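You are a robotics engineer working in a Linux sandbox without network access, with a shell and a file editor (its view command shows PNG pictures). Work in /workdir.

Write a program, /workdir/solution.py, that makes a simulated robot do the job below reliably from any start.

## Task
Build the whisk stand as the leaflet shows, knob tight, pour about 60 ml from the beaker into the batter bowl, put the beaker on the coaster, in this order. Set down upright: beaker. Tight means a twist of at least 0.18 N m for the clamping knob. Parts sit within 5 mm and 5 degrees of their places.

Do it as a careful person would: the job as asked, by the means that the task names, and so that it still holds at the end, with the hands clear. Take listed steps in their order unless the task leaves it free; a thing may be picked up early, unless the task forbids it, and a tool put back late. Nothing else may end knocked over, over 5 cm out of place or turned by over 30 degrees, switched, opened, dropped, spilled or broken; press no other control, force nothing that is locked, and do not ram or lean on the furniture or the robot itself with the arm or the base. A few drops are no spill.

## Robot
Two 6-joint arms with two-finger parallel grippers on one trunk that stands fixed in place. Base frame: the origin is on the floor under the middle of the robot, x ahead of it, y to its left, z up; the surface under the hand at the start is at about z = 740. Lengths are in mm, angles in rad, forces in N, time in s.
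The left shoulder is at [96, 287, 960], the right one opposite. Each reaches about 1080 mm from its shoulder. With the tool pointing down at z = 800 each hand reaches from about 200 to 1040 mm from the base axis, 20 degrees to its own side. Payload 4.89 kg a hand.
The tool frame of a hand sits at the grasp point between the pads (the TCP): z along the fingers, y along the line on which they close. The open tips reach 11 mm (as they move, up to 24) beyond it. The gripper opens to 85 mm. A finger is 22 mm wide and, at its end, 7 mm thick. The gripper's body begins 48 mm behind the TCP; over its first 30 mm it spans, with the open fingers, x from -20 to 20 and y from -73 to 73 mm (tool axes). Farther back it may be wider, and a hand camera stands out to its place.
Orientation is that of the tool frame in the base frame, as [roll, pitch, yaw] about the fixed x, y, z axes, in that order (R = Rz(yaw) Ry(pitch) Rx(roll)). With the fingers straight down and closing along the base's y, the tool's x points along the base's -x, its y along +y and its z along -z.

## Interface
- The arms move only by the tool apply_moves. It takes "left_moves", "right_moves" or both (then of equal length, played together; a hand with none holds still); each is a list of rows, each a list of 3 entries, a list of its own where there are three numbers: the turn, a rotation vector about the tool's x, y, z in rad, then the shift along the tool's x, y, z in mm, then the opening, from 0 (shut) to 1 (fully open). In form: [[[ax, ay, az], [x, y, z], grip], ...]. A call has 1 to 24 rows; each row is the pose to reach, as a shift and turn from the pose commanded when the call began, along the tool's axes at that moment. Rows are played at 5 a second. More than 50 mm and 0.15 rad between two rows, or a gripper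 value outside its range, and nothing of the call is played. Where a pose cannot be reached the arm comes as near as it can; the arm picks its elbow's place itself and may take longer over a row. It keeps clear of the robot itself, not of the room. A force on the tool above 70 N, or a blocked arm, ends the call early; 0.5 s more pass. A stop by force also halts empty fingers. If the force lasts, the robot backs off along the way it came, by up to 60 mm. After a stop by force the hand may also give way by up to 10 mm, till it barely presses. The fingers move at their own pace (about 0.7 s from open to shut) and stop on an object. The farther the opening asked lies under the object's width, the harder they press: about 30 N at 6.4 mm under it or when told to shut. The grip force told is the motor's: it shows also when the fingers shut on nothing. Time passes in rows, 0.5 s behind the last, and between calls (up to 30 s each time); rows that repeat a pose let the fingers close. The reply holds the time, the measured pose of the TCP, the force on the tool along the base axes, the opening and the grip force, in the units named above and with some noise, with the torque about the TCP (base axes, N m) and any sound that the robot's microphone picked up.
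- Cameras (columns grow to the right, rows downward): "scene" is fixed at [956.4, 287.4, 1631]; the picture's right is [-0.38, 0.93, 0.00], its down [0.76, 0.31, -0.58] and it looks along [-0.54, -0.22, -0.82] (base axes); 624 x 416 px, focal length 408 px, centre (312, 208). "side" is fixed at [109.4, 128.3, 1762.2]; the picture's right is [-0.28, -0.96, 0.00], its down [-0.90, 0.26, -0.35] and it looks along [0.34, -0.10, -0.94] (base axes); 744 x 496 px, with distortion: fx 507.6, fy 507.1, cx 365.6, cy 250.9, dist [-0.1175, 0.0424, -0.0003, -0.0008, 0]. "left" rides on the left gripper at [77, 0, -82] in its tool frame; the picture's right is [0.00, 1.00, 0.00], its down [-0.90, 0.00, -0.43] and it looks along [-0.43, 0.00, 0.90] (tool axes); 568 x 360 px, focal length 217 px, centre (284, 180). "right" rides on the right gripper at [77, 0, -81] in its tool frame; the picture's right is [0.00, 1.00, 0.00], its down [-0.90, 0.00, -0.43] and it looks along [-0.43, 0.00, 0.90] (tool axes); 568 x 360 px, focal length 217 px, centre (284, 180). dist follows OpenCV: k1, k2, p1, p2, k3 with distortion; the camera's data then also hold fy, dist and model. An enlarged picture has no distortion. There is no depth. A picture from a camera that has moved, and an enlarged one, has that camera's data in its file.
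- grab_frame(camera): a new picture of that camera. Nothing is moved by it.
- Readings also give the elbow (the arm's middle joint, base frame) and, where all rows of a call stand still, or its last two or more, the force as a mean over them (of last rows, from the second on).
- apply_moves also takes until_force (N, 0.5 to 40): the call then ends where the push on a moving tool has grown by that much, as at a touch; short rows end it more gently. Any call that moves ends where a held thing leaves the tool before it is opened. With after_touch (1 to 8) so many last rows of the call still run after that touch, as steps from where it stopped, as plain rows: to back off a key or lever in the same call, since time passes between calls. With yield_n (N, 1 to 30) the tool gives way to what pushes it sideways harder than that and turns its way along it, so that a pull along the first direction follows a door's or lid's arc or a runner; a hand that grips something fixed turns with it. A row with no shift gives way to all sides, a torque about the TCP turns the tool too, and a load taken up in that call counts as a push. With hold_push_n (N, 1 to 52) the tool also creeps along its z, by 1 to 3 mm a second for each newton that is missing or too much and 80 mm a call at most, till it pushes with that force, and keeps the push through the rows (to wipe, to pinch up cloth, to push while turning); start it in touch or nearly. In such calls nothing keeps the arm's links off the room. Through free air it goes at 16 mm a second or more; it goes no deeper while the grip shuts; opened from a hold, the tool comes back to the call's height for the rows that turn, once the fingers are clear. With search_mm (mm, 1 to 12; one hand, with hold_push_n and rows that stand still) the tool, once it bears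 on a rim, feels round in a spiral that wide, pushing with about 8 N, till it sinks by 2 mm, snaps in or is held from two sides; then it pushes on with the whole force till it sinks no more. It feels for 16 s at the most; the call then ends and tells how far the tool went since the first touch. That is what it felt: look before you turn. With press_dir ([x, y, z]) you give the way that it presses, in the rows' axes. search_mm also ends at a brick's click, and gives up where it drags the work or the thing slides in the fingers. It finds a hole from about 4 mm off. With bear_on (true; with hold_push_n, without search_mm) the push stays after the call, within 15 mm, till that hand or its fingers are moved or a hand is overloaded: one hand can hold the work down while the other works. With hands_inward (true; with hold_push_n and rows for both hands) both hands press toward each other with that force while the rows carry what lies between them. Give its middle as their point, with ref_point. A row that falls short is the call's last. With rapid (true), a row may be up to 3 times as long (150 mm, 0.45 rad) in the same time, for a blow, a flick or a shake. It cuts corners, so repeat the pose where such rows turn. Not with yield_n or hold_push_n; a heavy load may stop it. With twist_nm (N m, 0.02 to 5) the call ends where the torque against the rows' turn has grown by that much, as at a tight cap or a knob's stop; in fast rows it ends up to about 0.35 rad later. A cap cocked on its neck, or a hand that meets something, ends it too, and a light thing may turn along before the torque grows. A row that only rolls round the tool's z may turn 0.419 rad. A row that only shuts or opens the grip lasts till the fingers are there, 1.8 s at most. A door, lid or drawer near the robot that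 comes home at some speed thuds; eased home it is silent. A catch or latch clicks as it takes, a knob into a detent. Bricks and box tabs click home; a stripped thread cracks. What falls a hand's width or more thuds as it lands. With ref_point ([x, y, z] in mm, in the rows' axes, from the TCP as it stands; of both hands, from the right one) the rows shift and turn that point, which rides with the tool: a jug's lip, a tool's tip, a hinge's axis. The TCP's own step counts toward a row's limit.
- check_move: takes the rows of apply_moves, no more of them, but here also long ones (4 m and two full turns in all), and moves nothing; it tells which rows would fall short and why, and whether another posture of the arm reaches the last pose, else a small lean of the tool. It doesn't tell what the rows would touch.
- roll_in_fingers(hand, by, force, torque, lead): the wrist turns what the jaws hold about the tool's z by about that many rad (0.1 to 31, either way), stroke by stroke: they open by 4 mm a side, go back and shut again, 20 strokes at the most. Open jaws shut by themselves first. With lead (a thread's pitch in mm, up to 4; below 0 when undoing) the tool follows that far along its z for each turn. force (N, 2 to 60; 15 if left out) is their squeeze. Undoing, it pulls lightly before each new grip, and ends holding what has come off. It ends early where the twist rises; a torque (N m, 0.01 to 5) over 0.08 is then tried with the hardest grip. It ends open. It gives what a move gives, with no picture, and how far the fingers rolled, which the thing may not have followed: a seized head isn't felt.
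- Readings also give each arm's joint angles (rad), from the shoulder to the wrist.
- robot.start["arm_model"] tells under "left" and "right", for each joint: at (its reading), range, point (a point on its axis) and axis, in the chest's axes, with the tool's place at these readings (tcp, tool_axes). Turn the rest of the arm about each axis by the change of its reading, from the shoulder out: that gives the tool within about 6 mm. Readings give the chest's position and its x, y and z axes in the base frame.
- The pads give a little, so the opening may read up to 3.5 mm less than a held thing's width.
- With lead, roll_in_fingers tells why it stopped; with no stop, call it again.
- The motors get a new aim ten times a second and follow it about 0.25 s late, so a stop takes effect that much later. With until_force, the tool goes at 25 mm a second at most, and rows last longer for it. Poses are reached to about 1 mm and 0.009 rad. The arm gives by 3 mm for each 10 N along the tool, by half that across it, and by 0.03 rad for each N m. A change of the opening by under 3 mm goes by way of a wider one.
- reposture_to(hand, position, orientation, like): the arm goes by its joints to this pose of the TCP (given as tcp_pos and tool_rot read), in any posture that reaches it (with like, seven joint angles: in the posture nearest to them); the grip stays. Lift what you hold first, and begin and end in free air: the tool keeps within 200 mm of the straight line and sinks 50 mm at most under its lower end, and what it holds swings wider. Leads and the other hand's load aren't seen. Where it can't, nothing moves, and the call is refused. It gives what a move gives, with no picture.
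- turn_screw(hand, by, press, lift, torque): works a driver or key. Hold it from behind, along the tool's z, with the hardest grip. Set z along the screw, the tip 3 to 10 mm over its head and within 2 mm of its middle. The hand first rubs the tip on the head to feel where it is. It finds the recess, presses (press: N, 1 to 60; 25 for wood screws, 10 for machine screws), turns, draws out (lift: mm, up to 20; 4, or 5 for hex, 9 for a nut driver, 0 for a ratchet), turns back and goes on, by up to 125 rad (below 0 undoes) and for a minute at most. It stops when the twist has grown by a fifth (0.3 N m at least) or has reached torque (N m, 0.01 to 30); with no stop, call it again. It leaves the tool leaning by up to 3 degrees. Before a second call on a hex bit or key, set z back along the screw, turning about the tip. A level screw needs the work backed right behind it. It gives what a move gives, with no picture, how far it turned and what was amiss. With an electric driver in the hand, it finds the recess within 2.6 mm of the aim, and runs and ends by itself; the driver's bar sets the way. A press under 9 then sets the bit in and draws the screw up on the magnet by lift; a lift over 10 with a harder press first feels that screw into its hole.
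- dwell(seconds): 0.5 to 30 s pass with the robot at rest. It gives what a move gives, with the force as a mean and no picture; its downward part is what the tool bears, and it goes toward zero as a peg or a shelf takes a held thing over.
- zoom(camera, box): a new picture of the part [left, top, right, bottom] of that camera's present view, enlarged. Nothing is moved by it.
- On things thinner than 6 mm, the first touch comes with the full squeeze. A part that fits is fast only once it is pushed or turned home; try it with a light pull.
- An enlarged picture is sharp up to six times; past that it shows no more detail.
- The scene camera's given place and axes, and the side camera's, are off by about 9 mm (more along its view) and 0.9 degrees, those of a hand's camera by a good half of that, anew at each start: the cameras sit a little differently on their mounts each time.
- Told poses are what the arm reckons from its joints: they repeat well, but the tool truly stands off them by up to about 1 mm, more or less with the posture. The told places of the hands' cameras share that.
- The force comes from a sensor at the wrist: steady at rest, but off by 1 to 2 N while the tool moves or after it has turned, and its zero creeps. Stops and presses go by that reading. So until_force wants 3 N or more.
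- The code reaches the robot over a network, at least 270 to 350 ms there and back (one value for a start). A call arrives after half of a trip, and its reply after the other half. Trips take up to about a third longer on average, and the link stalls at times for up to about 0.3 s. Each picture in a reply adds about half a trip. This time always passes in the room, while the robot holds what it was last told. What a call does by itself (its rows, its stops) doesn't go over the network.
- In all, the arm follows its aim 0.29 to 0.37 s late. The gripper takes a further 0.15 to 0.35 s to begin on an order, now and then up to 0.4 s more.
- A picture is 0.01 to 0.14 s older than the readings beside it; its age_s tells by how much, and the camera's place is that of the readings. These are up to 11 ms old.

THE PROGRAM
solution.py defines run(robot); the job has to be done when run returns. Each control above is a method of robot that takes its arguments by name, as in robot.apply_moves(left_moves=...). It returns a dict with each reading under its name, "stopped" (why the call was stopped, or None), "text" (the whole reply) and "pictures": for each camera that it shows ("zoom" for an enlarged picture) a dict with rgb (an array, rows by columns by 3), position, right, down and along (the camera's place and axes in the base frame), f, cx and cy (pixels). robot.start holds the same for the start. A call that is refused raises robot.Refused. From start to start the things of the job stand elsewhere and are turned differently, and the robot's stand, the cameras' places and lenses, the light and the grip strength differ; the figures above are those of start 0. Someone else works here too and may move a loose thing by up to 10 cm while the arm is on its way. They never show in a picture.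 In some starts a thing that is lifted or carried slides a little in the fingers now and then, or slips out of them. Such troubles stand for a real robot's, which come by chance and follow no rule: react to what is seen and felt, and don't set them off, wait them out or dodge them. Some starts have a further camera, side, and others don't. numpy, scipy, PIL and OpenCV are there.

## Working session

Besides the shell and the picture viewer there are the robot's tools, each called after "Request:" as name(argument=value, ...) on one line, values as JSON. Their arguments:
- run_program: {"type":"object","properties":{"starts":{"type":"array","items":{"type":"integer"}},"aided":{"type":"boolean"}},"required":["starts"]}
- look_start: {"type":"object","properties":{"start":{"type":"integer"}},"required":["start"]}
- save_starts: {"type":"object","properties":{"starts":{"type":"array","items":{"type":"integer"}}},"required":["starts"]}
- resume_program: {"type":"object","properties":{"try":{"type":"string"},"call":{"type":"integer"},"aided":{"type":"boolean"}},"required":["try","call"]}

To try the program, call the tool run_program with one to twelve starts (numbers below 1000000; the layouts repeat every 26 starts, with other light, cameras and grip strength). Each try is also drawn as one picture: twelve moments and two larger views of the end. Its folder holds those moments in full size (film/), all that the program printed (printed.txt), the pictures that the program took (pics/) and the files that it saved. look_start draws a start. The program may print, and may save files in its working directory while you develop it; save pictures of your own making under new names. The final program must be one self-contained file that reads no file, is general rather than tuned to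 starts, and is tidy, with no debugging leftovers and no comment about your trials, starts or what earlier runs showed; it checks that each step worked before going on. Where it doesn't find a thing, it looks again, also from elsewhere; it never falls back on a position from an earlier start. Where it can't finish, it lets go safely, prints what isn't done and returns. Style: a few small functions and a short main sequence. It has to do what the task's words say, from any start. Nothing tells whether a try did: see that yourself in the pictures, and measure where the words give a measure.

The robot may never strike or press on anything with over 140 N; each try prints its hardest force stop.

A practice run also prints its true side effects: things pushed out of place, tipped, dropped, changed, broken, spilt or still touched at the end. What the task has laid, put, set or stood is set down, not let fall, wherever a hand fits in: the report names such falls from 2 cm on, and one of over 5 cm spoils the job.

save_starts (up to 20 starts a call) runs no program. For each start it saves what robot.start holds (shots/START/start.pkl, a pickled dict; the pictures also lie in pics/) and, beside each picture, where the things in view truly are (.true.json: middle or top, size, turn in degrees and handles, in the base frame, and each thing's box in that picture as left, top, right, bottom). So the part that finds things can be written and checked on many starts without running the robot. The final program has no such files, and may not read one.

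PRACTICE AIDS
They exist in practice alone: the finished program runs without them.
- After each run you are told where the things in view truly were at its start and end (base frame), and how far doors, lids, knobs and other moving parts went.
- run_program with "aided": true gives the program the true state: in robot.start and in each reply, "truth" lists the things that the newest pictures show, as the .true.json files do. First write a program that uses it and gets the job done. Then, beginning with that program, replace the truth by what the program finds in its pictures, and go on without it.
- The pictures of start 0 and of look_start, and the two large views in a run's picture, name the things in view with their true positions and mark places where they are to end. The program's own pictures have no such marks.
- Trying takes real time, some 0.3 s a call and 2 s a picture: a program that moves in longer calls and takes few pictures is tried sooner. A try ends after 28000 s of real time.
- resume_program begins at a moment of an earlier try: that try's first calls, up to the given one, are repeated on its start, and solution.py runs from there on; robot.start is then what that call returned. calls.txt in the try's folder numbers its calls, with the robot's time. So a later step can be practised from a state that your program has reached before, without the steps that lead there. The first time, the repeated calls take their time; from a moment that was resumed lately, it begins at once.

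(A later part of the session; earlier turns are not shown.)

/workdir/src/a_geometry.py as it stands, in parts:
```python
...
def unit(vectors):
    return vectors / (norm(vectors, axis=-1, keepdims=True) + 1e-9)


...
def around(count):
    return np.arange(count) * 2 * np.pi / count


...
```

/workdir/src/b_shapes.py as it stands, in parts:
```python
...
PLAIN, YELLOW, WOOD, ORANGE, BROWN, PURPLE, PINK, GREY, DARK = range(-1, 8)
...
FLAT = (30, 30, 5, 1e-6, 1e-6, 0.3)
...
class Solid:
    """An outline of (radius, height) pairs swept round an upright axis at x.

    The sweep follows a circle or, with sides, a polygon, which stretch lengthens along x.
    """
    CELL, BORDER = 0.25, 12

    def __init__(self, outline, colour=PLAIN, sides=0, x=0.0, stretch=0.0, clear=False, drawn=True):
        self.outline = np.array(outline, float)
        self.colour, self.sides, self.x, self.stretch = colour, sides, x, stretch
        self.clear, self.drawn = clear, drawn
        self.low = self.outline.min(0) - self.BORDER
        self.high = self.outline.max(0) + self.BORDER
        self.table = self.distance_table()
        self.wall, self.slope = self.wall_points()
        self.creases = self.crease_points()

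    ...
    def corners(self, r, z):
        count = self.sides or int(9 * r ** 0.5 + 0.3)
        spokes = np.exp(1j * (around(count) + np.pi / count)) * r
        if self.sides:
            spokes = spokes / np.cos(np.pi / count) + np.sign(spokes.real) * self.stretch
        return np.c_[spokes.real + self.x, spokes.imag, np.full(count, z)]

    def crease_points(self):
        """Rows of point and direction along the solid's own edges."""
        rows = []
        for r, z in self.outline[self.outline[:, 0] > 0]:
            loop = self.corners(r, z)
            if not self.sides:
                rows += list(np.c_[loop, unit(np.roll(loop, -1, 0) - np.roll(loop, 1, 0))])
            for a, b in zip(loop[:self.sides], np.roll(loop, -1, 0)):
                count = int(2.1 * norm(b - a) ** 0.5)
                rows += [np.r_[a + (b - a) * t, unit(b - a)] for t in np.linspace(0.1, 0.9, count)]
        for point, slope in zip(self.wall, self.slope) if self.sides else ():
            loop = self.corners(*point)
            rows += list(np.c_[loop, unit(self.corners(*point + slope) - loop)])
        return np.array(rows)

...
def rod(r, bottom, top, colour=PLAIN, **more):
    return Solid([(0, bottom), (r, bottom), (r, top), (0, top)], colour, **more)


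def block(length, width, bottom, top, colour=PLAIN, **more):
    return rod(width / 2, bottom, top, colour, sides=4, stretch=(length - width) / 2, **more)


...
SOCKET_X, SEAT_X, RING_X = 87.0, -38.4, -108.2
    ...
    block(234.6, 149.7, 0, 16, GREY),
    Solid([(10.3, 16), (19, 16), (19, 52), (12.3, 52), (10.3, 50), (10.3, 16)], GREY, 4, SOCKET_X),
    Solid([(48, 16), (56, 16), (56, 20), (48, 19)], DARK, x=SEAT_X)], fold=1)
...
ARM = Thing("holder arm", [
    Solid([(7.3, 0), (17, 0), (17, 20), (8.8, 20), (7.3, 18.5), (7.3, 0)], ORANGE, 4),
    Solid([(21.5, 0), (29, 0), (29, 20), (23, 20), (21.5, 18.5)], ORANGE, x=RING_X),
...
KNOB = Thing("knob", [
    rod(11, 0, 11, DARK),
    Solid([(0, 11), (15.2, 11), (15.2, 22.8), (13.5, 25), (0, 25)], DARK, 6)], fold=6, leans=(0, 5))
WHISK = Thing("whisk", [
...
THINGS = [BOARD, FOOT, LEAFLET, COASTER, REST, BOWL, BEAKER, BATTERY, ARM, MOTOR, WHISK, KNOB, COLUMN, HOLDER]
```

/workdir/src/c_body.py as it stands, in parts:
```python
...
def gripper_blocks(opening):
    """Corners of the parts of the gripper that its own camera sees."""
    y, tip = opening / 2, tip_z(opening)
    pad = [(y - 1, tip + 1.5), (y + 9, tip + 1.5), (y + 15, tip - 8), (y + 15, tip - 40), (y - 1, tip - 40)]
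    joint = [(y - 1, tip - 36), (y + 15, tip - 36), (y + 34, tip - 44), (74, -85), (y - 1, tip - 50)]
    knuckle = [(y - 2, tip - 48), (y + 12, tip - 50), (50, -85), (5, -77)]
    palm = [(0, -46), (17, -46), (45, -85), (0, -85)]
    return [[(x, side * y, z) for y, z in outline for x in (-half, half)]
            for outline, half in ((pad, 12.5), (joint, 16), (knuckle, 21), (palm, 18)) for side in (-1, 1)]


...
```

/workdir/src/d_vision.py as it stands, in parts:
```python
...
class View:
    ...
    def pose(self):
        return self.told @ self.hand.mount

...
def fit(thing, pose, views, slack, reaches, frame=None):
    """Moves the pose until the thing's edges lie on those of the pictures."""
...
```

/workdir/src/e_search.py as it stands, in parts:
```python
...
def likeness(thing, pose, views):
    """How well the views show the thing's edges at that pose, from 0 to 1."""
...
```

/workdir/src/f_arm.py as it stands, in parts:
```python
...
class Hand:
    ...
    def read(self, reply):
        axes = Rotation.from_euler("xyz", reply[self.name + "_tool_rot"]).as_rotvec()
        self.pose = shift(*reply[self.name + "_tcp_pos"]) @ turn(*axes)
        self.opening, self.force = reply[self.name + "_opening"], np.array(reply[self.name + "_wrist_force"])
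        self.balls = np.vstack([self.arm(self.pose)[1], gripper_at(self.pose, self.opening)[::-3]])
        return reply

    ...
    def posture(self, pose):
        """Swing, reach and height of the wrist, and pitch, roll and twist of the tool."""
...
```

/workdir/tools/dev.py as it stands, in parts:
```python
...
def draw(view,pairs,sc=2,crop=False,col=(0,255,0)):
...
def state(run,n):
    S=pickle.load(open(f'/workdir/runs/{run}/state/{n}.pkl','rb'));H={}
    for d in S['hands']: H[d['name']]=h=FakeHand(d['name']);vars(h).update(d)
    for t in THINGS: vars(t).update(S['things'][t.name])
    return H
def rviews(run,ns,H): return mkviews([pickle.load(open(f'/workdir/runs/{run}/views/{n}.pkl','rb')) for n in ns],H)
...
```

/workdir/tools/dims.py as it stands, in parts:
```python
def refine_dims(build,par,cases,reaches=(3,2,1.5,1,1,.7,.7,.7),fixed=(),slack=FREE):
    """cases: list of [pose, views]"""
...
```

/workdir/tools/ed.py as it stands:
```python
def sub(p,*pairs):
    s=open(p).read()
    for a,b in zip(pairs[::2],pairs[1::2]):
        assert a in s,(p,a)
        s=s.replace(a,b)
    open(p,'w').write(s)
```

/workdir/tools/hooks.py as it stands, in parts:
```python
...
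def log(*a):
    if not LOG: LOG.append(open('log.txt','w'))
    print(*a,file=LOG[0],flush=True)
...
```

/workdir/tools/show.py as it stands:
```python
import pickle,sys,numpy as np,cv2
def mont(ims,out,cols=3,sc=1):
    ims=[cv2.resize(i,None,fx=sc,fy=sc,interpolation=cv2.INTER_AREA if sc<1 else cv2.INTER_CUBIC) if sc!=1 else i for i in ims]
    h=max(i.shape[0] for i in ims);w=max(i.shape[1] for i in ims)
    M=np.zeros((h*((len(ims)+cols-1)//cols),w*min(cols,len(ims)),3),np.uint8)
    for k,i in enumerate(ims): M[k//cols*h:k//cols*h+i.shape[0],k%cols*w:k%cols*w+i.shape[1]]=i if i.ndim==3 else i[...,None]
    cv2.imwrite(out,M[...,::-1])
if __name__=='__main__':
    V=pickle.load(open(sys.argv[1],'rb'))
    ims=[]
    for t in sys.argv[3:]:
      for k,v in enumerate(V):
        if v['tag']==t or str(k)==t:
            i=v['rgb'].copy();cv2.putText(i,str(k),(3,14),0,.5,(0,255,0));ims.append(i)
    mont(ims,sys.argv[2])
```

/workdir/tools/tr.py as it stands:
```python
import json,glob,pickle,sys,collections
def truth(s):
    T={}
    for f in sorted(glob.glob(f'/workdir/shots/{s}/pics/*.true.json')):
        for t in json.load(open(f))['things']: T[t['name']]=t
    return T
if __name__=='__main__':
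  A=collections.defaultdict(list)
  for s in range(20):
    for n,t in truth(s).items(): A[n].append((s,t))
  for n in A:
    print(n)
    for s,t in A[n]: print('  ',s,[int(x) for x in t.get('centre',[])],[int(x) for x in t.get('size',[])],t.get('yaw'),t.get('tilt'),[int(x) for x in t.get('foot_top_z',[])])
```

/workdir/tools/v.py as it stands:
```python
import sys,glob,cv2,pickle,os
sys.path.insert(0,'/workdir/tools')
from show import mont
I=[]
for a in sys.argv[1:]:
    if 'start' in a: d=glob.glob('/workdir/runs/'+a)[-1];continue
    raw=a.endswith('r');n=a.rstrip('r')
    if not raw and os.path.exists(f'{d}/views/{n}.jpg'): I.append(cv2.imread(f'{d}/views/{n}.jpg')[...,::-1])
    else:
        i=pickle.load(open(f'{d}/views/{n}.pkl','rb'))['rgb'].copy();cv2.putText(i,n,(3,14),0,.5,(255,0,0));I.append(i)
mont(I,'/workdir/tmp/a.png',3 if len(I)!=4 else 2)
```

View /workdir/tmp/a.png

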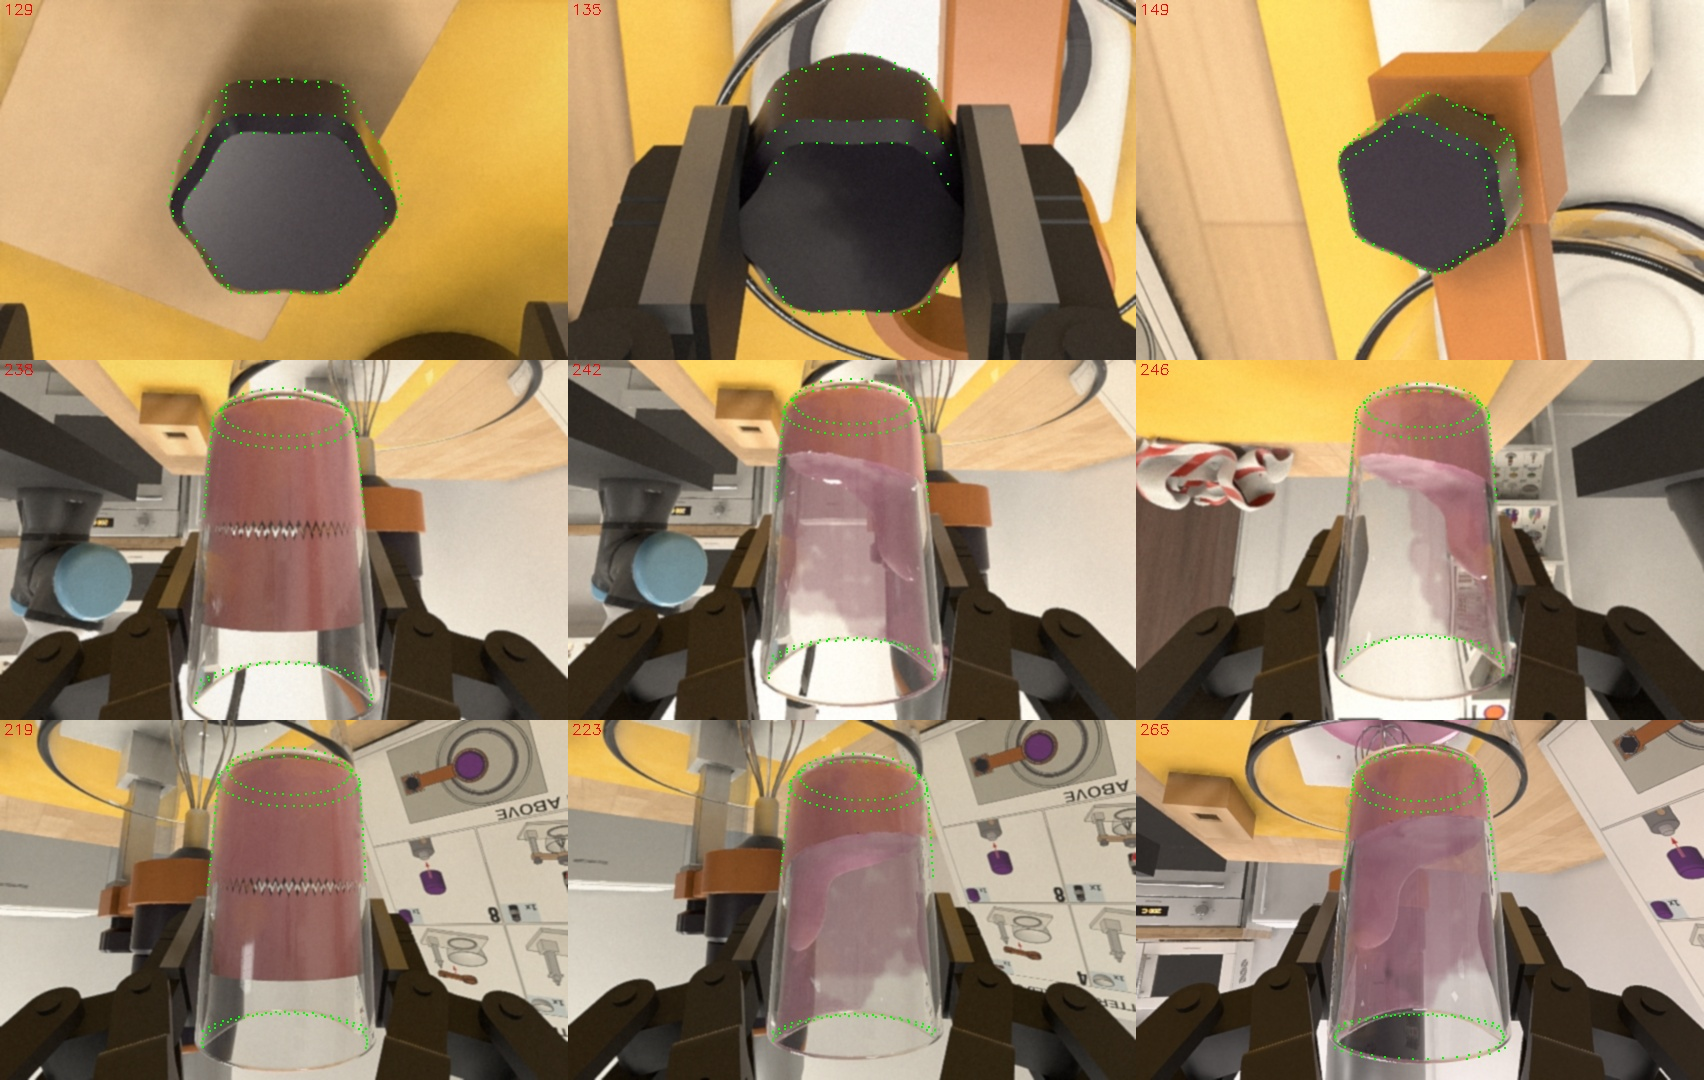

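```bash
cd /workdir && cat > tmp/c2.py <<'E'
exec(open('/workdir/tools/dev.py').read())
I=[]
for r,n in (('024_start14',238),('024_start14',40),('024_start14',64),('024_start14',110),('024_start14',163),('024_start14',187),('024_start14',210),('024_start1',38),('024_start1',237)):
    H=state(r,n);v=rviews(r,[n],H)[0]
    h=[h for h in H.values() if h.held][0];t={t.name:t for t in THINGS}[h.held]
    im=draw(v,[(t,h.pose@h.hold)],1)
    e=cv2.morphologyEx(v.free,cv2.MORPH_GRADIENT,np.ones((2,2)))>0
    im[e]=(255,0,0);I.append(im)
mont(I,'/workdir/tmp/a.png',3)
E
python3 tmp/c2.py
```

```text
(no output)
```

View /workdir/tmp/a.png

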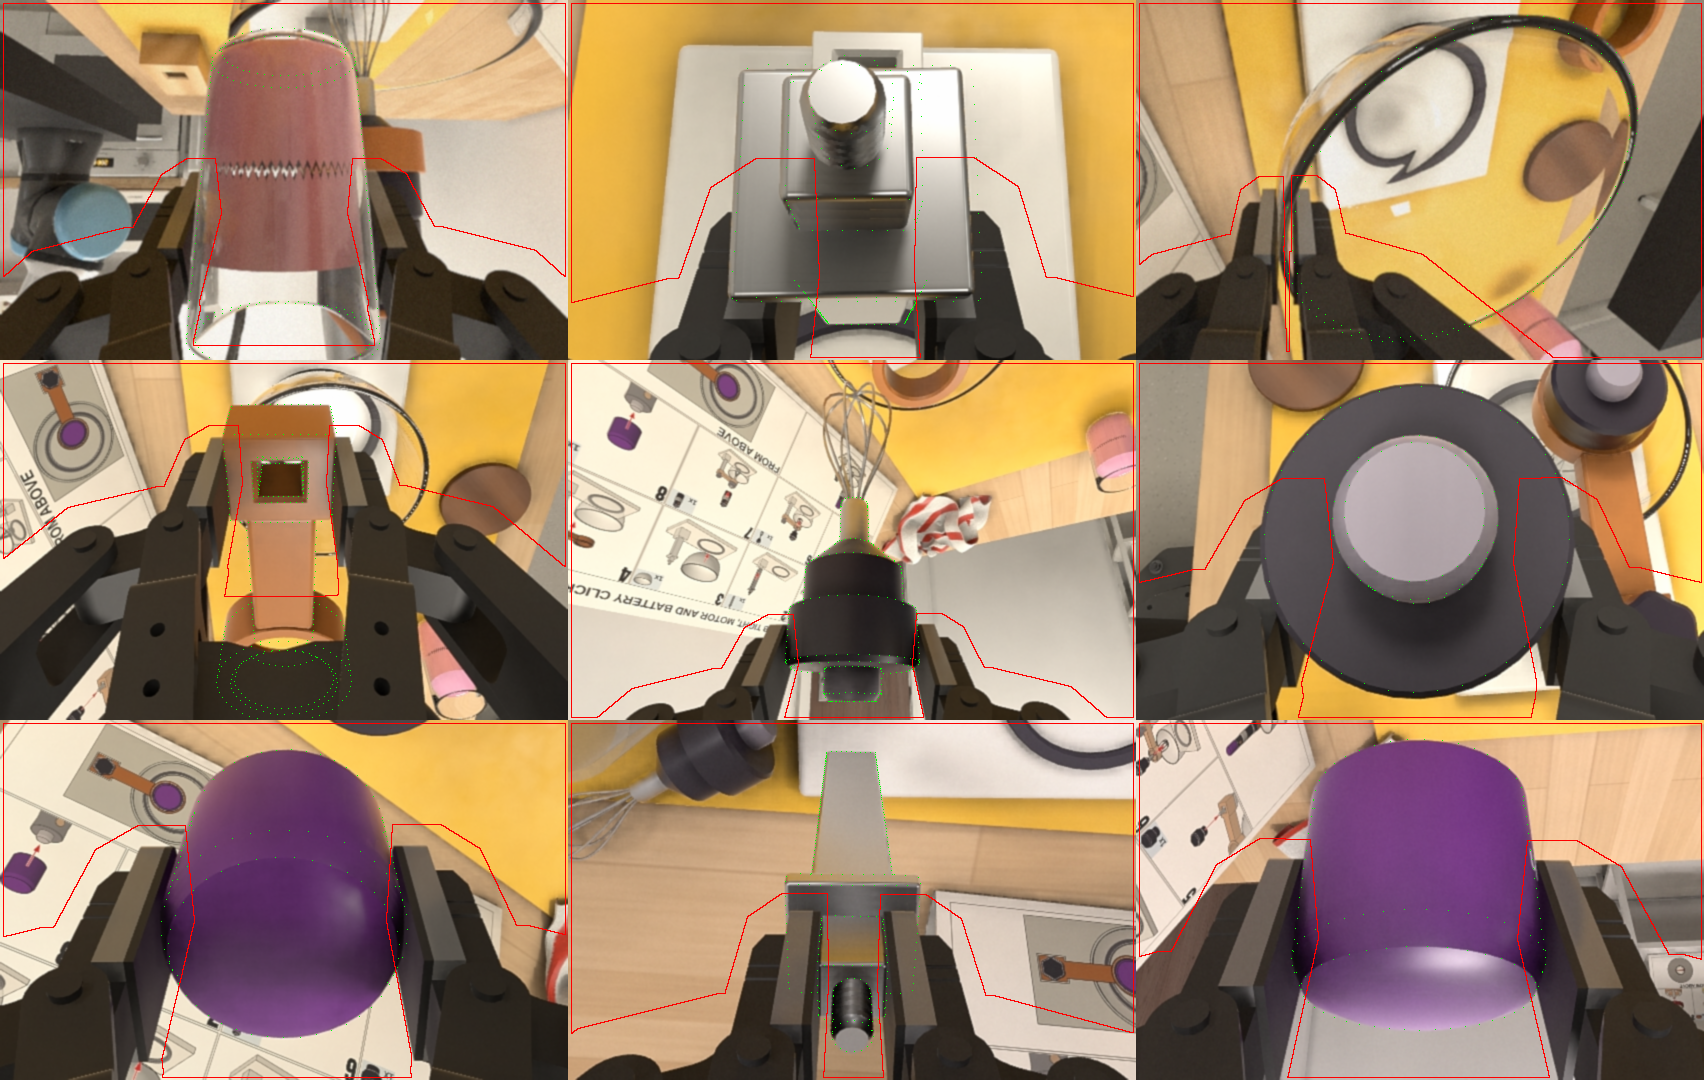

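```bash
cd /workdir && cat > tools/lg.sh <<'E'
#!/bin/bash
# lg.sh RUN FROM TO : compact log between two patterns
sed -n "/$2/,/${3:-^end}/p" /workdir/runs/$1/log.txt | grep -v "g=85  p.*op=8[0-9.]* $" | grep -v ">> \(fetch\|insert\|check_hold\|back_off\)" | sed -e 's/stopped in row.*as much as was asked.*/STOP/' -e 's/apply //' -e 's/ yaw .*//' -e "s/{'until_force': /{/" -e 's/ M=\[[^]]*\]//' -e 's/  */ /g' -e 's/ posture.*//' | uniq | cut -c1-${4:-210}
E
chmod +x tools/lg.sh; tools/lg.sh 024_start1 ">> mount ..column" ">> mount ..bowl"; grep -E "fit foot|^ +foot" runs/024_start1/log.txt | cut -c1-200; python3 tools/v.py 024_start1 60 61 63 69 71 73
```

```text
>> mount ['column'] cpu 5.1 
>> choose ['bowl'] cpu 0.7 left grip [ 38.61 61.91 77.51 -48.58 -169.69 15.31] w 4.4 open 30.4
 fit bowl v[51, 53] like 0.76 moved [ 0.13 -0.15 0.45 -0.94 0.09 -0. ] at [548.14 209.55 748.63] err [ 0.41 -0.16 0.38] tilt 0.6/0
#54 159s l n=6 g=30 p=[586.6, 271.9, 870.9] F=[0.5, -0.6, 0.3] op=30.4 
 fit bowl v[51, 53, 55] like 0.72 moved [-0.01 -0.1 -0.07 -0.06 -0.08 -0.07] at [548.18 209.41 748.56] err [ 0.39 -0.26 0.3 ] tilt 0.6/0
#56 163s l n=4 g=30 {8} p=[587.1, 271.8, 825.3] F=[0.8, -0.3, 0.3] op=30.4 
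#57 165s l n=2 g=0 p=[587.1, 271.7, 825.5] F=[0.4, -0.5, 0.6] op=4.8 
#58 167s l n=6 g=0 p=[586.8, 272.3, 855.1] F=[0.5, -0.1, -3.4] op=4.8 
#59 171s l n=16 g=0 p=[644.2, 10.6, 881.0] F=[1.7, -0.5, -1.9] op=4.8 
 fit bowl v[60] like 0.40 moved [ 0.54 0.2 0.37 -0.14 -0.07 0.04] at [571.04 8.94 802.89] err [-2.16 -1.02 0.64] tilt 0.4/1
 fit bowl v[60] like 0.67 moved [ 0.22 0.22 0.41 -0.97 -0.87 0.88] at [572.01 8.42 801.82] err [-1.76 -0.93 -0.44] tilt 1.7/1
 fit foot v[61] like 0.40 moved [ 1.62 1.6 -0.01 -0. 0. -0.44] at [535.13 -27.54 747.45] err [ 2.14 1.43 -1.55] tilt 0.1/0
#62 175s l n=3 g=0 p=[606.3, 11.6, 874.2] F=[1.5, -0.2, -2.5] op=4.8 
 fit bowl v[63] like 0.69 moved [ 0.18 -0.02 -0.05 0.02 0.06 0.04] at [532.27 11.93 796.75] err [-1.62 -0.53 -0.5 ] tilt 0.5/2
 fit bowl v[63] like 0.70 moved [0.03 0.27 0.54 0.07 0.86 0.14] at [532.34 12.96 796.22] err [-1.49 0.01 -1.04] tilt 1.2/2
#64 178s l n=4 g=0 {8} p=[606.6, 11.5, 853.7] F=[-0.3, 0.3, -2.6] op=4.8 
#65 180s l n=9 g=0 {8} p=[607.2, 10.9, 841.1] F=[-0.5, 0.0, -0.4] op=4.8 STOP
>> lower ['left'] cpu 0.0 -0.1
#66 182s l n=2 g=24 p=[607.4, 10.8, 840.2] F=[-0.4, -0.9, -0.1] op=24.8 
#67 184s l n=4 g=24 p=[607.0, 11.3, 895.6] F=[-0.2, -0.4, -0.7] op=24.8 
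 fit bowl v[69, 71] like 0.52 moved [ 2.4 -1.2 0. -0. 0. -0. ] at [535.41 9.59 763.49] err [ 0.34 -0.63 -0.76] tilt 0.0/0
#72 194s l n=6 g=24 p=[608.8, 10.1, 886.5] F=[0.0, -0.4, -0.1] op=24.4 
 fit bowl v[69, 71, 73] like 0.72 moved [ 0.05 0.61 1.13 -0.2 0.35 -0. ] at [535.23 10.07 764.62] err [ 0.39 -0.02 0.37] tilt 0.4/0
#74 198s l n=4 g=24 {8} p=[609.4, 11.3, 841.9] F=[0.0, 0.1, 0.2] op=24.4 
#75 200s l n=2 g=0 p=[609.1, 11.2, 842.0] F=[-1.4, -0.6, 0.0] op=4.4 
#76 202s l n=3 g=0 p=[607.5, 12.0, 842.2] F=[0.6, -0.2, -0.1] op=4.4 
#77 204s l n=2 g=24 p=[607.6, 12.0, 842.1] F=[0.4, -0.2, 0.0] op=24.8 
#78 205s l n=4 g=24 p=[607.2, 12.2, 897.1] F=[-0.3, 0.3, -0.6] op=24.8 
 fit bowl v[80, 82] like 0.51 moved [ 2.24 -0.51 0. -0. 0. -0.01] at [535.26 10.27 763.49] err [ 0.19 -0.94 -0.76] tilt 0.0/0
#83 216s l n=6 g=24 p=[608.3, 10.6, 886.8] F=[0.2, 0.2, -0.2] op=24.4 
 fit bowl v[80, 82, 84] like 0.69 moved [ 0.12 0.85 1.35 -0.43 0.93 -0. ] at [534.76 10.84 764.85] err [ 0.31 -0.09 0.6 ] tilt 1.0/0
#85 220s l n=4 g=24 {8} p=[610.0, 13.3, 841.3] F=[-0.3, -0.2, 0.2] op=24.4 
#86 222s l n=2 g=0 p=[609.6, 13.1, 841.2] F=[-1.8, -1.2, -0.1] op=4.4 
#87 223s l n=3 g=0 p=[608.5, 13.3, 841.2] F=[0.9, -0.4, -0.4] op=4.4 
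#88 225s l n=2 g=24 p=[608.4, 13.3, 841.2] F=[0.0, 0.1, -0.5] op=24.8 
#89 227s l n=4 g=24 p=[608.5, 13.3, 896.1] F=[-0.2, 0.2, -0.4] op=24.8 
 fit bowl v[91, 93] like 0.51 moved [ 2.4 0. 0. -0. -0. 0. ] at [535.42 10.79 763.49] err [ 0.35 -1.42 -0.76] tilt 0.0/0
#94 237s l n=6 g=24 p=[609.9, 13.0, 886.5] F=[0.1, 0.2, 0.5] op=24.0 
 fit bowl v[91, 93, 95] like 0.71 moved [ 0.24 1.31 1.46 -0.08 0.35 -0. ] at [535.43 12.05 764.95] err [ 0.59 -0.12 0.7 ] tilt 0.4/0
#96 241s l n=4 g=24 {8} p=[609.7, 13.3, 841.6] F=[-0.8, -0.3, 0.1] op=24.0 
#97 243s l n=2 g=0 p=[609.2, 13.1, 841.5] F=[-3.0, -1.3, -0.1] op=4.0 
#98 245s l n=3 g=0 p=[608.2, 13.3, 841.7] F=[-0.2, -0.7, 0.1] op=4.0 
#99 246s l n=2 g=24 p=[607.0, 12.8, 841.7] F=[-0.3, -0.2, -0.3] op=24.8 
#100 248s l n=4 g=24 p=[607.1, 12.9, 896.3] F=[-0.7, -0.4, -0.7] op=24.8 
 fit bowl v[102, 104] like 0.51 moved [ 2.06 0.09 0. 0. -0. 0. ] at [535.08 10.87 763.49] err [ 0.01 -1.34 -0.76] tilt 0.0/0
#105 258s l n=6 g=24 p=[608.8, 11.7, 885.2] F=[-0.6, -0.3, -0.4] op=24.8 
 fit bowl v[102, 104, 106] like 0.71 moved [0.18 1.27 1.45 0.02 0.47 0. ] at [534.94 12.16 764.94] err [ 0.19 -0.07 0.69] tilt 0.5/0
#107 262s l n=4 g=24 {8} p=[609.0, 13.5, 841.4] F=[0.0, 0.2, 0.2] op=24.8 
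#108 264s l n=2 g=0 p=[609.1, 13.3, 841.2] F=[-2.0, -1.1, 0.6] op=4.0 
#109 266s l n=3 g=0 p=[607.6, 13.7, 841.4] F=[0.9, 0.0, 0.3] op=4.0 
#110 268s l n=2 g=24 p=[607.6, 13.7, 841.4] F=[0.1, -0.3, 0.7] op=24.8 
#111 270s l n=4 g=24 p=[607.5, 13.6, 896.3] F=[0.0, 0.3, -0.3] op=24.8 
>> check_seat ['left', 'bowl'] cpu 4.3 miss [0. 0. 0.]
>> mount ['bowl'] cpu 7.6 
      foot [533.44 -29.62 747.4   -0.    -0.   -86.44] 0.69 err [ 0.44 -0.62 -0.6 ] tilt 0.0/0 yaw -86.4/-86.0
   fit foot v[39] like 0.77 moved [ 0.19  0.58 -0.14  0.07  0.03  0.04] at [533.51 -29.14 747.46] err [ 0.53 -0.17 -0.54] tilt 0.1/0 yaw -86.4/-86.0
   fit foot v[61] like 0.40 moved [ 1.62  1.6  -0.01 -0.    0.   -0.44] at [535.13 -27.54 747.45] err [ 2.14  1.43 -1.55] tilt 0.1/0 yaw -86.8/-86.0
```

View /workdir/tmp/a.png

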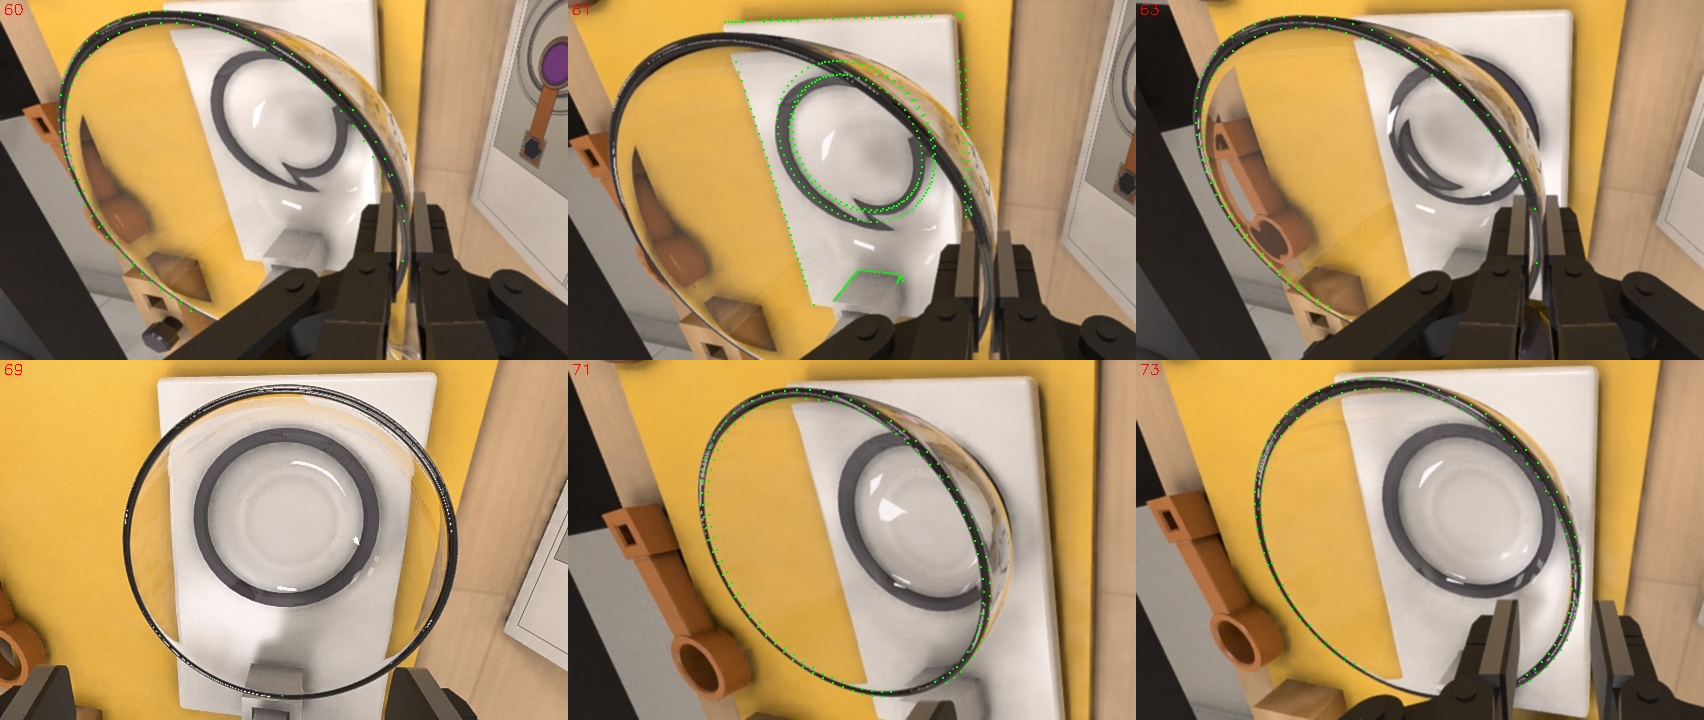

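```bash
cd /workdir && grep -h "fit knob" runs/024_start*/log.txt | cut -c1-60; cat tools/dims.py | head -40; python3 tools/v.py 024_start14 125r 127r 147r 024_start1 133r 135r 143r
```

```text
   fit knob v[134, 136] like 0.43 moved [ 0.31 -1.39 -2.16 -
   fit knob v[134, 136, 138] like 0.29 moved [ 0.12  1.6   2
   fit knob v[143] like 0.19 moved [-0.25 -0.03 -0.62 -0.   
   fit knob v[143] like 0.20 moved [ 0.44 -0.05 -1.87 -0.   
   fit knob v[146] like 0.28 moved [ 0.19  0.23  0.08 -0.   
   fit knob v[146] like 0.26 moved [ 0.36  0.05 -0.09  0.   
   fit knob v[155, 157] like 0.47 moved [  0.27  -0.57   1.4
   fit knob v[125, 127] like 0.50 moved [-1.21  0.92  1.1   
   fit knob v[125, 127, 129] like 0.34 moved [-0.04 -0.05  0
   fit knob v[135] like 0.28 moved [-0.16 -0.38 -0.09  0.   
   fit knob v[135] like 0.29 moved [-0.86 -0.44  0.7   0.01 
   fit knob v[138] like 0.28 moved [-0.23 -0.1   0.12  0.   
   fit knob v[138] like 0.28 moved [-0.3  -0.37  0.34  0.   
   fit knob v[147, 149] like 0.35 moved [-0.5   0.15 -0.5   
   fit knob v[128, 130] like 0.40 moved [-1.    0.88  2.31 -
   fit knob v[128, 130, 132] like 0.27 moved [ 0.17 -0.4  -0
   fit knob v[137] like 0.27 moved [ 0.24 -0.23  0.23  0.   
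   fit knob v[137] like 0.28 moved [ 0.04 -0.24  0.63  0.   
   fit knob v[140] like 0.28 moved [-0.37 -0.    0.03 -0.   
   fit knob v[140] like 0.29 moved [-0.51  0.18  0.22 -0.   
   fit knob v[149, 151] like 0.47 moved [ -0.87  -0.87   0.9
   fit knob v[112, 114] like 0.45 moved [-0.71 -0.12  0.92 -
   fit knob v[112, 114, 116] like 0.30 moved [ 0.    0.03  0
   fit knob v[121] like 0.23 moved [-1.12  0.   -0.49 -0.   
   fit knob v[121] like 0.29 moved [-1.07 -0.04 -1.36  0.01 
   fit knob v[124] like 0.27 moved [-0.03 -0.19 -0.03  0.   
   fit knob v[124] like 0.27 moved [ 0.1  -0.03 -0.25  0.   
   fit knob v[133, 135] like 0.35 moved [-0.21 -1.28  0.28  
def refine_dims(build,par,cases,reaches=(3,2,1.5,1,1,.7,.7,.7),fixed=(),slack=FREE):
    """cases: list of [pose, views]"""
    keys=[k for k in par if k not in fixed]
    for reach in reaches:
        th=Thing('x',build(types.SimpleNamespace(**par)))
        dt=Solid.distance_table;Solid.distance_table=lambda s:None
        alt=[build(types.SimpleNamespace(**{**par,k:par[k]+1e-5})) for k in keys];Solid.distance_table=dt
        F=[]
        for ci,(pose,views) in enumerate(cases):
          for v in views:
            eye=place(inv(pose),v.pose[:3,3])
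            E=lambda S:np.vstack([s.edges(eye) for s in S if s.drawn])
            rows=E(th.solids);D=[]
            for a in alt:
                e=E(a);D.append((e-rows)[:,:3]/1e-5 if e.shape==rows.shape else rows[:,:3]*0)
            D=np.stack(D,1)
            rays=rows[:,:3]+unit(eye-rows[:,:3])*np.geomspace(1.5,130,18)[:,None,None]
            ok=th.distance(np.eye(4),rays,True).min(0)>-.3
            pts=place(pose,rows[:,:3]);ok&=sample(v.free,v.project(pts)[0])>0
            if not ok.any():continue
            p,ac,gap,sc,cl=match_edges(v,pts[ok],rows[ok,3:]@pose[:3,:3].T,reach)
            J=np.zeros((len(p),len(cases),6));J[:,ci]=in_frame(np.c_[ac,np.cross(p,ac)],pose)
            F.append((np.c_[J.reshape(len(p),-1),np.einsum('nkj,nj->nk',D[ok],ac@pose[:3,:3])],gap,np.hypot(.5*sc,.2*reach),cl))
        sl=np.r_[np.tile(slack,len(cases)),np.ones(len(keys))*1.5];A=list(map(np.concatenate,zip(*F)))
        ch=solve(*A,sl,0*sl)
        for ci,c in enumerate(cases): c[0]=c[0]@step(ch[6*ci:6*ci+6])
        for k,c in zip(keys,ch[6*len(cases):]): par[k]+=c
    print({k:round(float(x),1) for k,x in par.items()},'med gap',np.median(abs(A[1][A[3]>.5])).round(2))
    for c in cases: print('   ',six(c[0]))
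    return Thing('x',build(types.SimpleNamespace(**par)))
def fitsize(im,w=420,h=330):
    s=min(w/im.shape[1],h/im.shape[0]);return cv2.resize(im,None,fx=s,fy=s,interpolation=cv2.INTER_AREA)Traceback (most recent call last):
  File "/workdir/tools/v.py", line 10, in <module>
    i=pickle.load(open(f'{d}/views/{n}.pkl','rb'))['rgb'].copy();cv2.putText(i,n,(3,14),0,.5,(255,0,0));I.append(i)
                  ~~~~^^^^^^^^^^^^^^^^^^^^^^^^^^^
FileNotFoundError: [Errno 2] No such file or directory: '/workdir/runs/024_start1/views/135.pkl'
```

View /workdir/tmp/a.png

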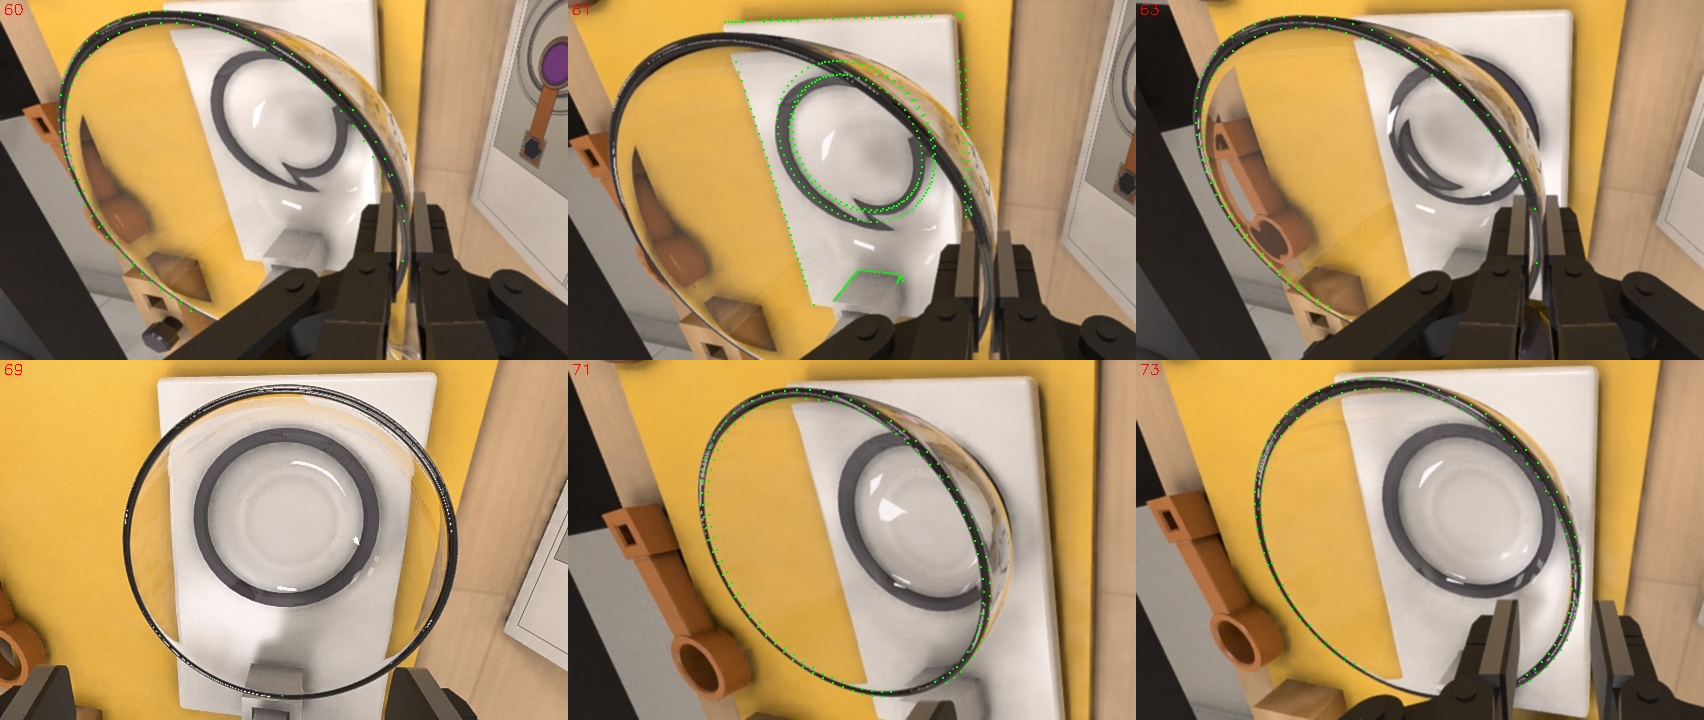

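```bash
cd /workdir && python3 tools/v.py 024_start14 125r 127r 147r 024_start1 134r 138r 143r
```

```text
(no output)
```

View /workdir/tmp/a.png

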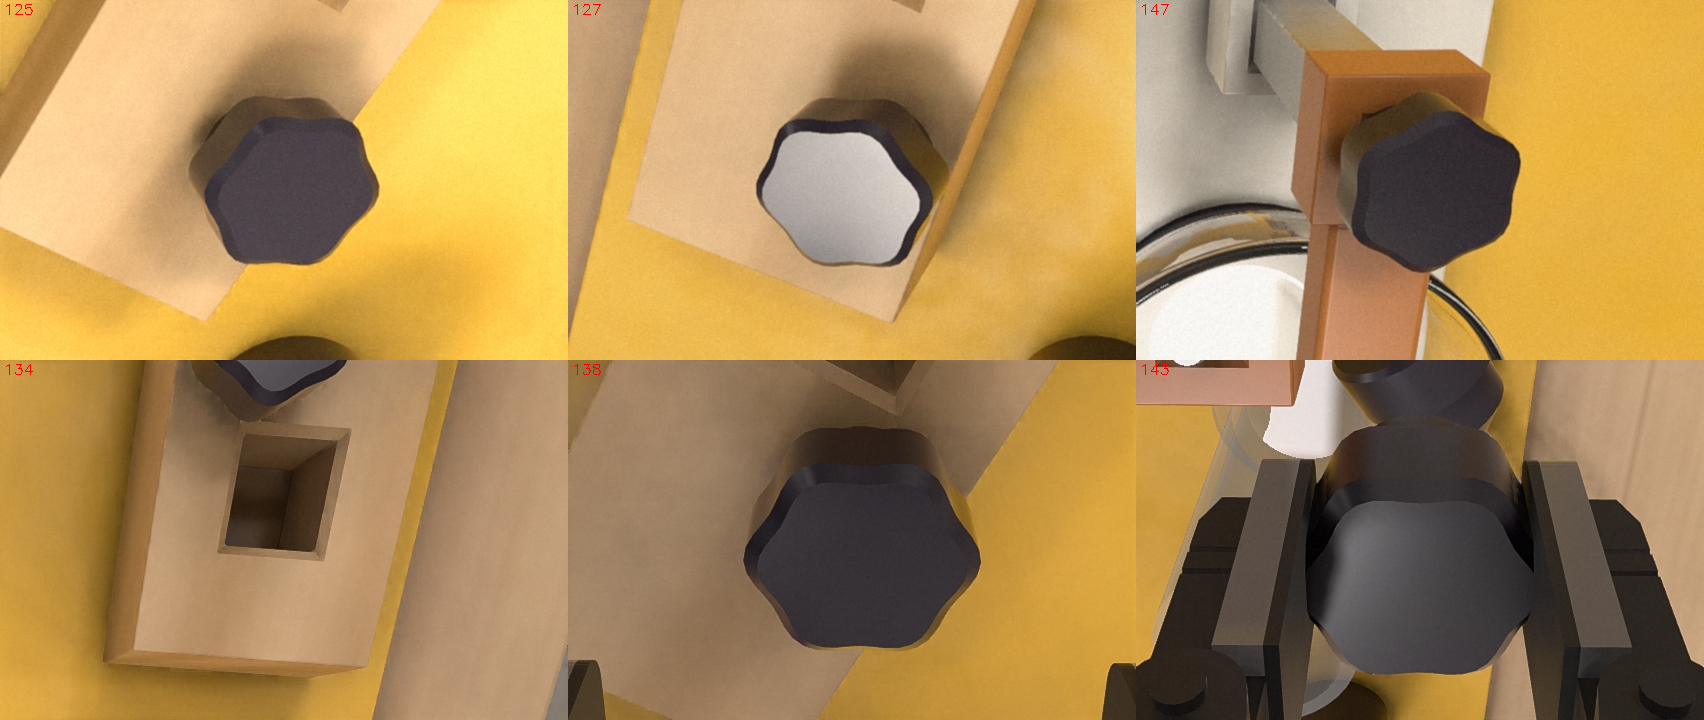

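```bash
cd /workdir && cat > tmp/p.py <<'E'
exec(open('tools/ed.py').read())
sub('src/b_shapes.py','''    The sweep follows a circle or, with sides, a polygon, which stretch lengthens along x.''','''    The sweep follows a circle, which ripple gives six lobes, or a square, which stretch lengthens along x.''',
'''colour=PLAIN, sides=0, x=0.0, stretch=0.0, clear=False, drawn=True):''','''colour=PLAIN, square=False, x=0.0, stretch=0.0, ripple=0.0, clear=False, drawn=True):''',
'''        self.colour, self.sides, self.x, self.stretch = colour, sides, x, stretch
''','''        self.colour, self.square, self.x, self.stretch, self.ripple = colour, square, x, stretch, ripple
''',
'''        count = self.sides or int(9 * r ** 0.5 + 0.3)
        spokes = np.exp(1j * (around(count) + np.pi / count)) * r
        if self.sides:
            spokes = spokes / np.cos(np.pi / count) + np.sign(spokes.real) * self.stretch
        return np.c_[spokes.real + self.x, spokes.imag, np.full(count, z)]
''','''        if self.square:
            return np.array([(self.x + i * (r + self.stretch), j * r, z) for i, j in ((1, 1), (-1, 1), (-1, -1), (1, -1))])
        bearings = around(int(9 * r ** 0.5 + 0.3))
        spokes = np.exp(1j * bearings) * (r - self.ripple * np.cos(6 * bearings))
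        return np.c_[spokes.real + self.x, spokes.imag, np.full(len(spokes), z)]
''',
'''            if not self.sides:
                rows += list(np.c_[loop, unit(np.roll(loop, -1, 0) - np.roll(loop, 1, 0))])
            for a, b in zip(loop[:self.sides], np.roll(loop, -1, 0)):
''','''            if not self.square:
                rows += list(np.c_[loop, unit(np.roll(loop, -1, 0) - np.roll(loop, 1, 0))])
            for a, b in zip(loop, np.roll(loop, -1, 0)) if self.square else ():
''',
'''if self.sides else ():''','''if self.square else ():''',
'''        if self.sides:
            half = np.pi / self.sides
            r = r / np.cos((bearing + half) % (2 * half) - half)
''','''        if self.square:
            r = r / np.maximum(abs(np.cos(bearing)), abs(np.sin(bearing)))
''',
'''        if self.sides:
            return self.creases''','''        if self.square:
            return self.creases''',
'''        if self.sides:
            r = np.maximum(x, x * np.cos(2 * np.pi / self.sides) + y * np.sin(2 * np.pi / self.sides))
        else:
            r = np.sqrt(x * x + y * y)
''','''        r = np.maximum(x, y) if self.square else np.sqrt(x * x + y * y)
        if self.ripple:
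            r = r + self.ripple * np.cos(6 * np.arctan2(y, x))
''',
'''colour, sides=4, stretch''','''colour, square=True, stretch''',
'''GREY, 4, SOCKET_X)''','''GREY, square=True, x=SOCKET_X)''',
'''ORANGE, 4)''','''ORANGE, square=True)''',
'''[(0, 11), (15.2, 11), (15.2, 22.8), (13.5, 25), (0, 25)], DARK, 6)''','''[(0, 11), (16, 11), (16, 22.8), (14.3, 25), (0, 25)], DARK, ripple=1)''')
sub('src/c_body.py','palm = [(0, -46), (17, -46), (45, -85), (0, -85)]','palm = [(0, -58), (17, -58), (45, -85), (0, -85)]')
E
python3 tmp/p.py; grep -n sides src/*.py
cat > tmp/k1.py <<'E'
exec(open('/workdir/tools/dev.py').read());exec(open('/workdir/tools/dims.py').read())
C=[]
for r,ns in (('024_start14',[125,127,129]),('024_start14',[147,149]),('024_start1',[136,138]),('024_start1',[155,157]),('024_start2',[128,130,132]),('024_start5',[112,114,116]),('024_start14',[135]),('024_start1',[146]),('024_start5',[124])):
    H=state(r,ns[-1]);V=rviews(r,ns,H);C.append([fit(KNOB,KNOB.pose,V,FLAT,(2,1,1)),V])
build=lambda p:[rod(p.r0,0,p.z1),Solid([(0,p.z1),(p.r1,p.z1),(p.r2,p.z2),(p.r3,25),(0,25)],ripple=p.a)]
th=refine_dims(build,dict(r0=12,z1=11,r1=16,r2=16,z2=22.8,r3=14.3,a=1),C,reaches=(1.5,1,1,.7,.7,.7,.5,.5),slack=(3,3,.3,1e-3,1e-3,.1))
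print([round(likeness(th,c[0],[v]),2) for c in C for v in c[1]])
mont([draw(c[1][-1],[(th,c[0])],2,True) for c in C[:1]+C[3:]][:6],'/workdir/tmp/a.png',3)
E
python3 tmp/k1.py
```

```text
src/h_grip.py:93:    """Close views of the thing from both sides of a grip."""
{'r0': 10.9, 'z1': 10.8, 'r1': 15.9, 'r2': 16.0, 'z2': 23.0, 'r3': 14.0, 'a': 0.8} med gap 0.05
    [ 375.83 -109.29  785.31    0.21    0.16   -4.69]
    [511.68  30.5  903.8   -0.    -0.   -59.13]
    [ 375.35 -241.91  785.08    0.41    0.3    58.16]
    [ 539.23 -115.08  904.48    0.     -0.01 -110.97]
    [ 317.47 -187.33  785.58    0.07    0.02   31.33]
    [ 560.6  -222.44  785.08    0.17    0.07   30.  ]
    [541.04  58.75 945.79  -0.2   -0.09 -89.38]
    [ 538.56 -115.06  938.49   -0.16    0.13  -84.37]
    [711.18 -67.54 938.47  -0.1    0.35 -90.34]
[np.float64(0.5), np.float64(0.66), np.float64(0.5), np.float64(0.46), np.float64(0.46), np.float64(0.68), np.float64(0.43), np.float64(0.43), np.float64(0.64), np.float64(0.0), np.float64(0.6), np.float64(0.47), np.float64(0.58), np.float64(0.64), np.float64(0.46), np.float64(0.47), np.float64(0.42), np.float64(0.38)]
```

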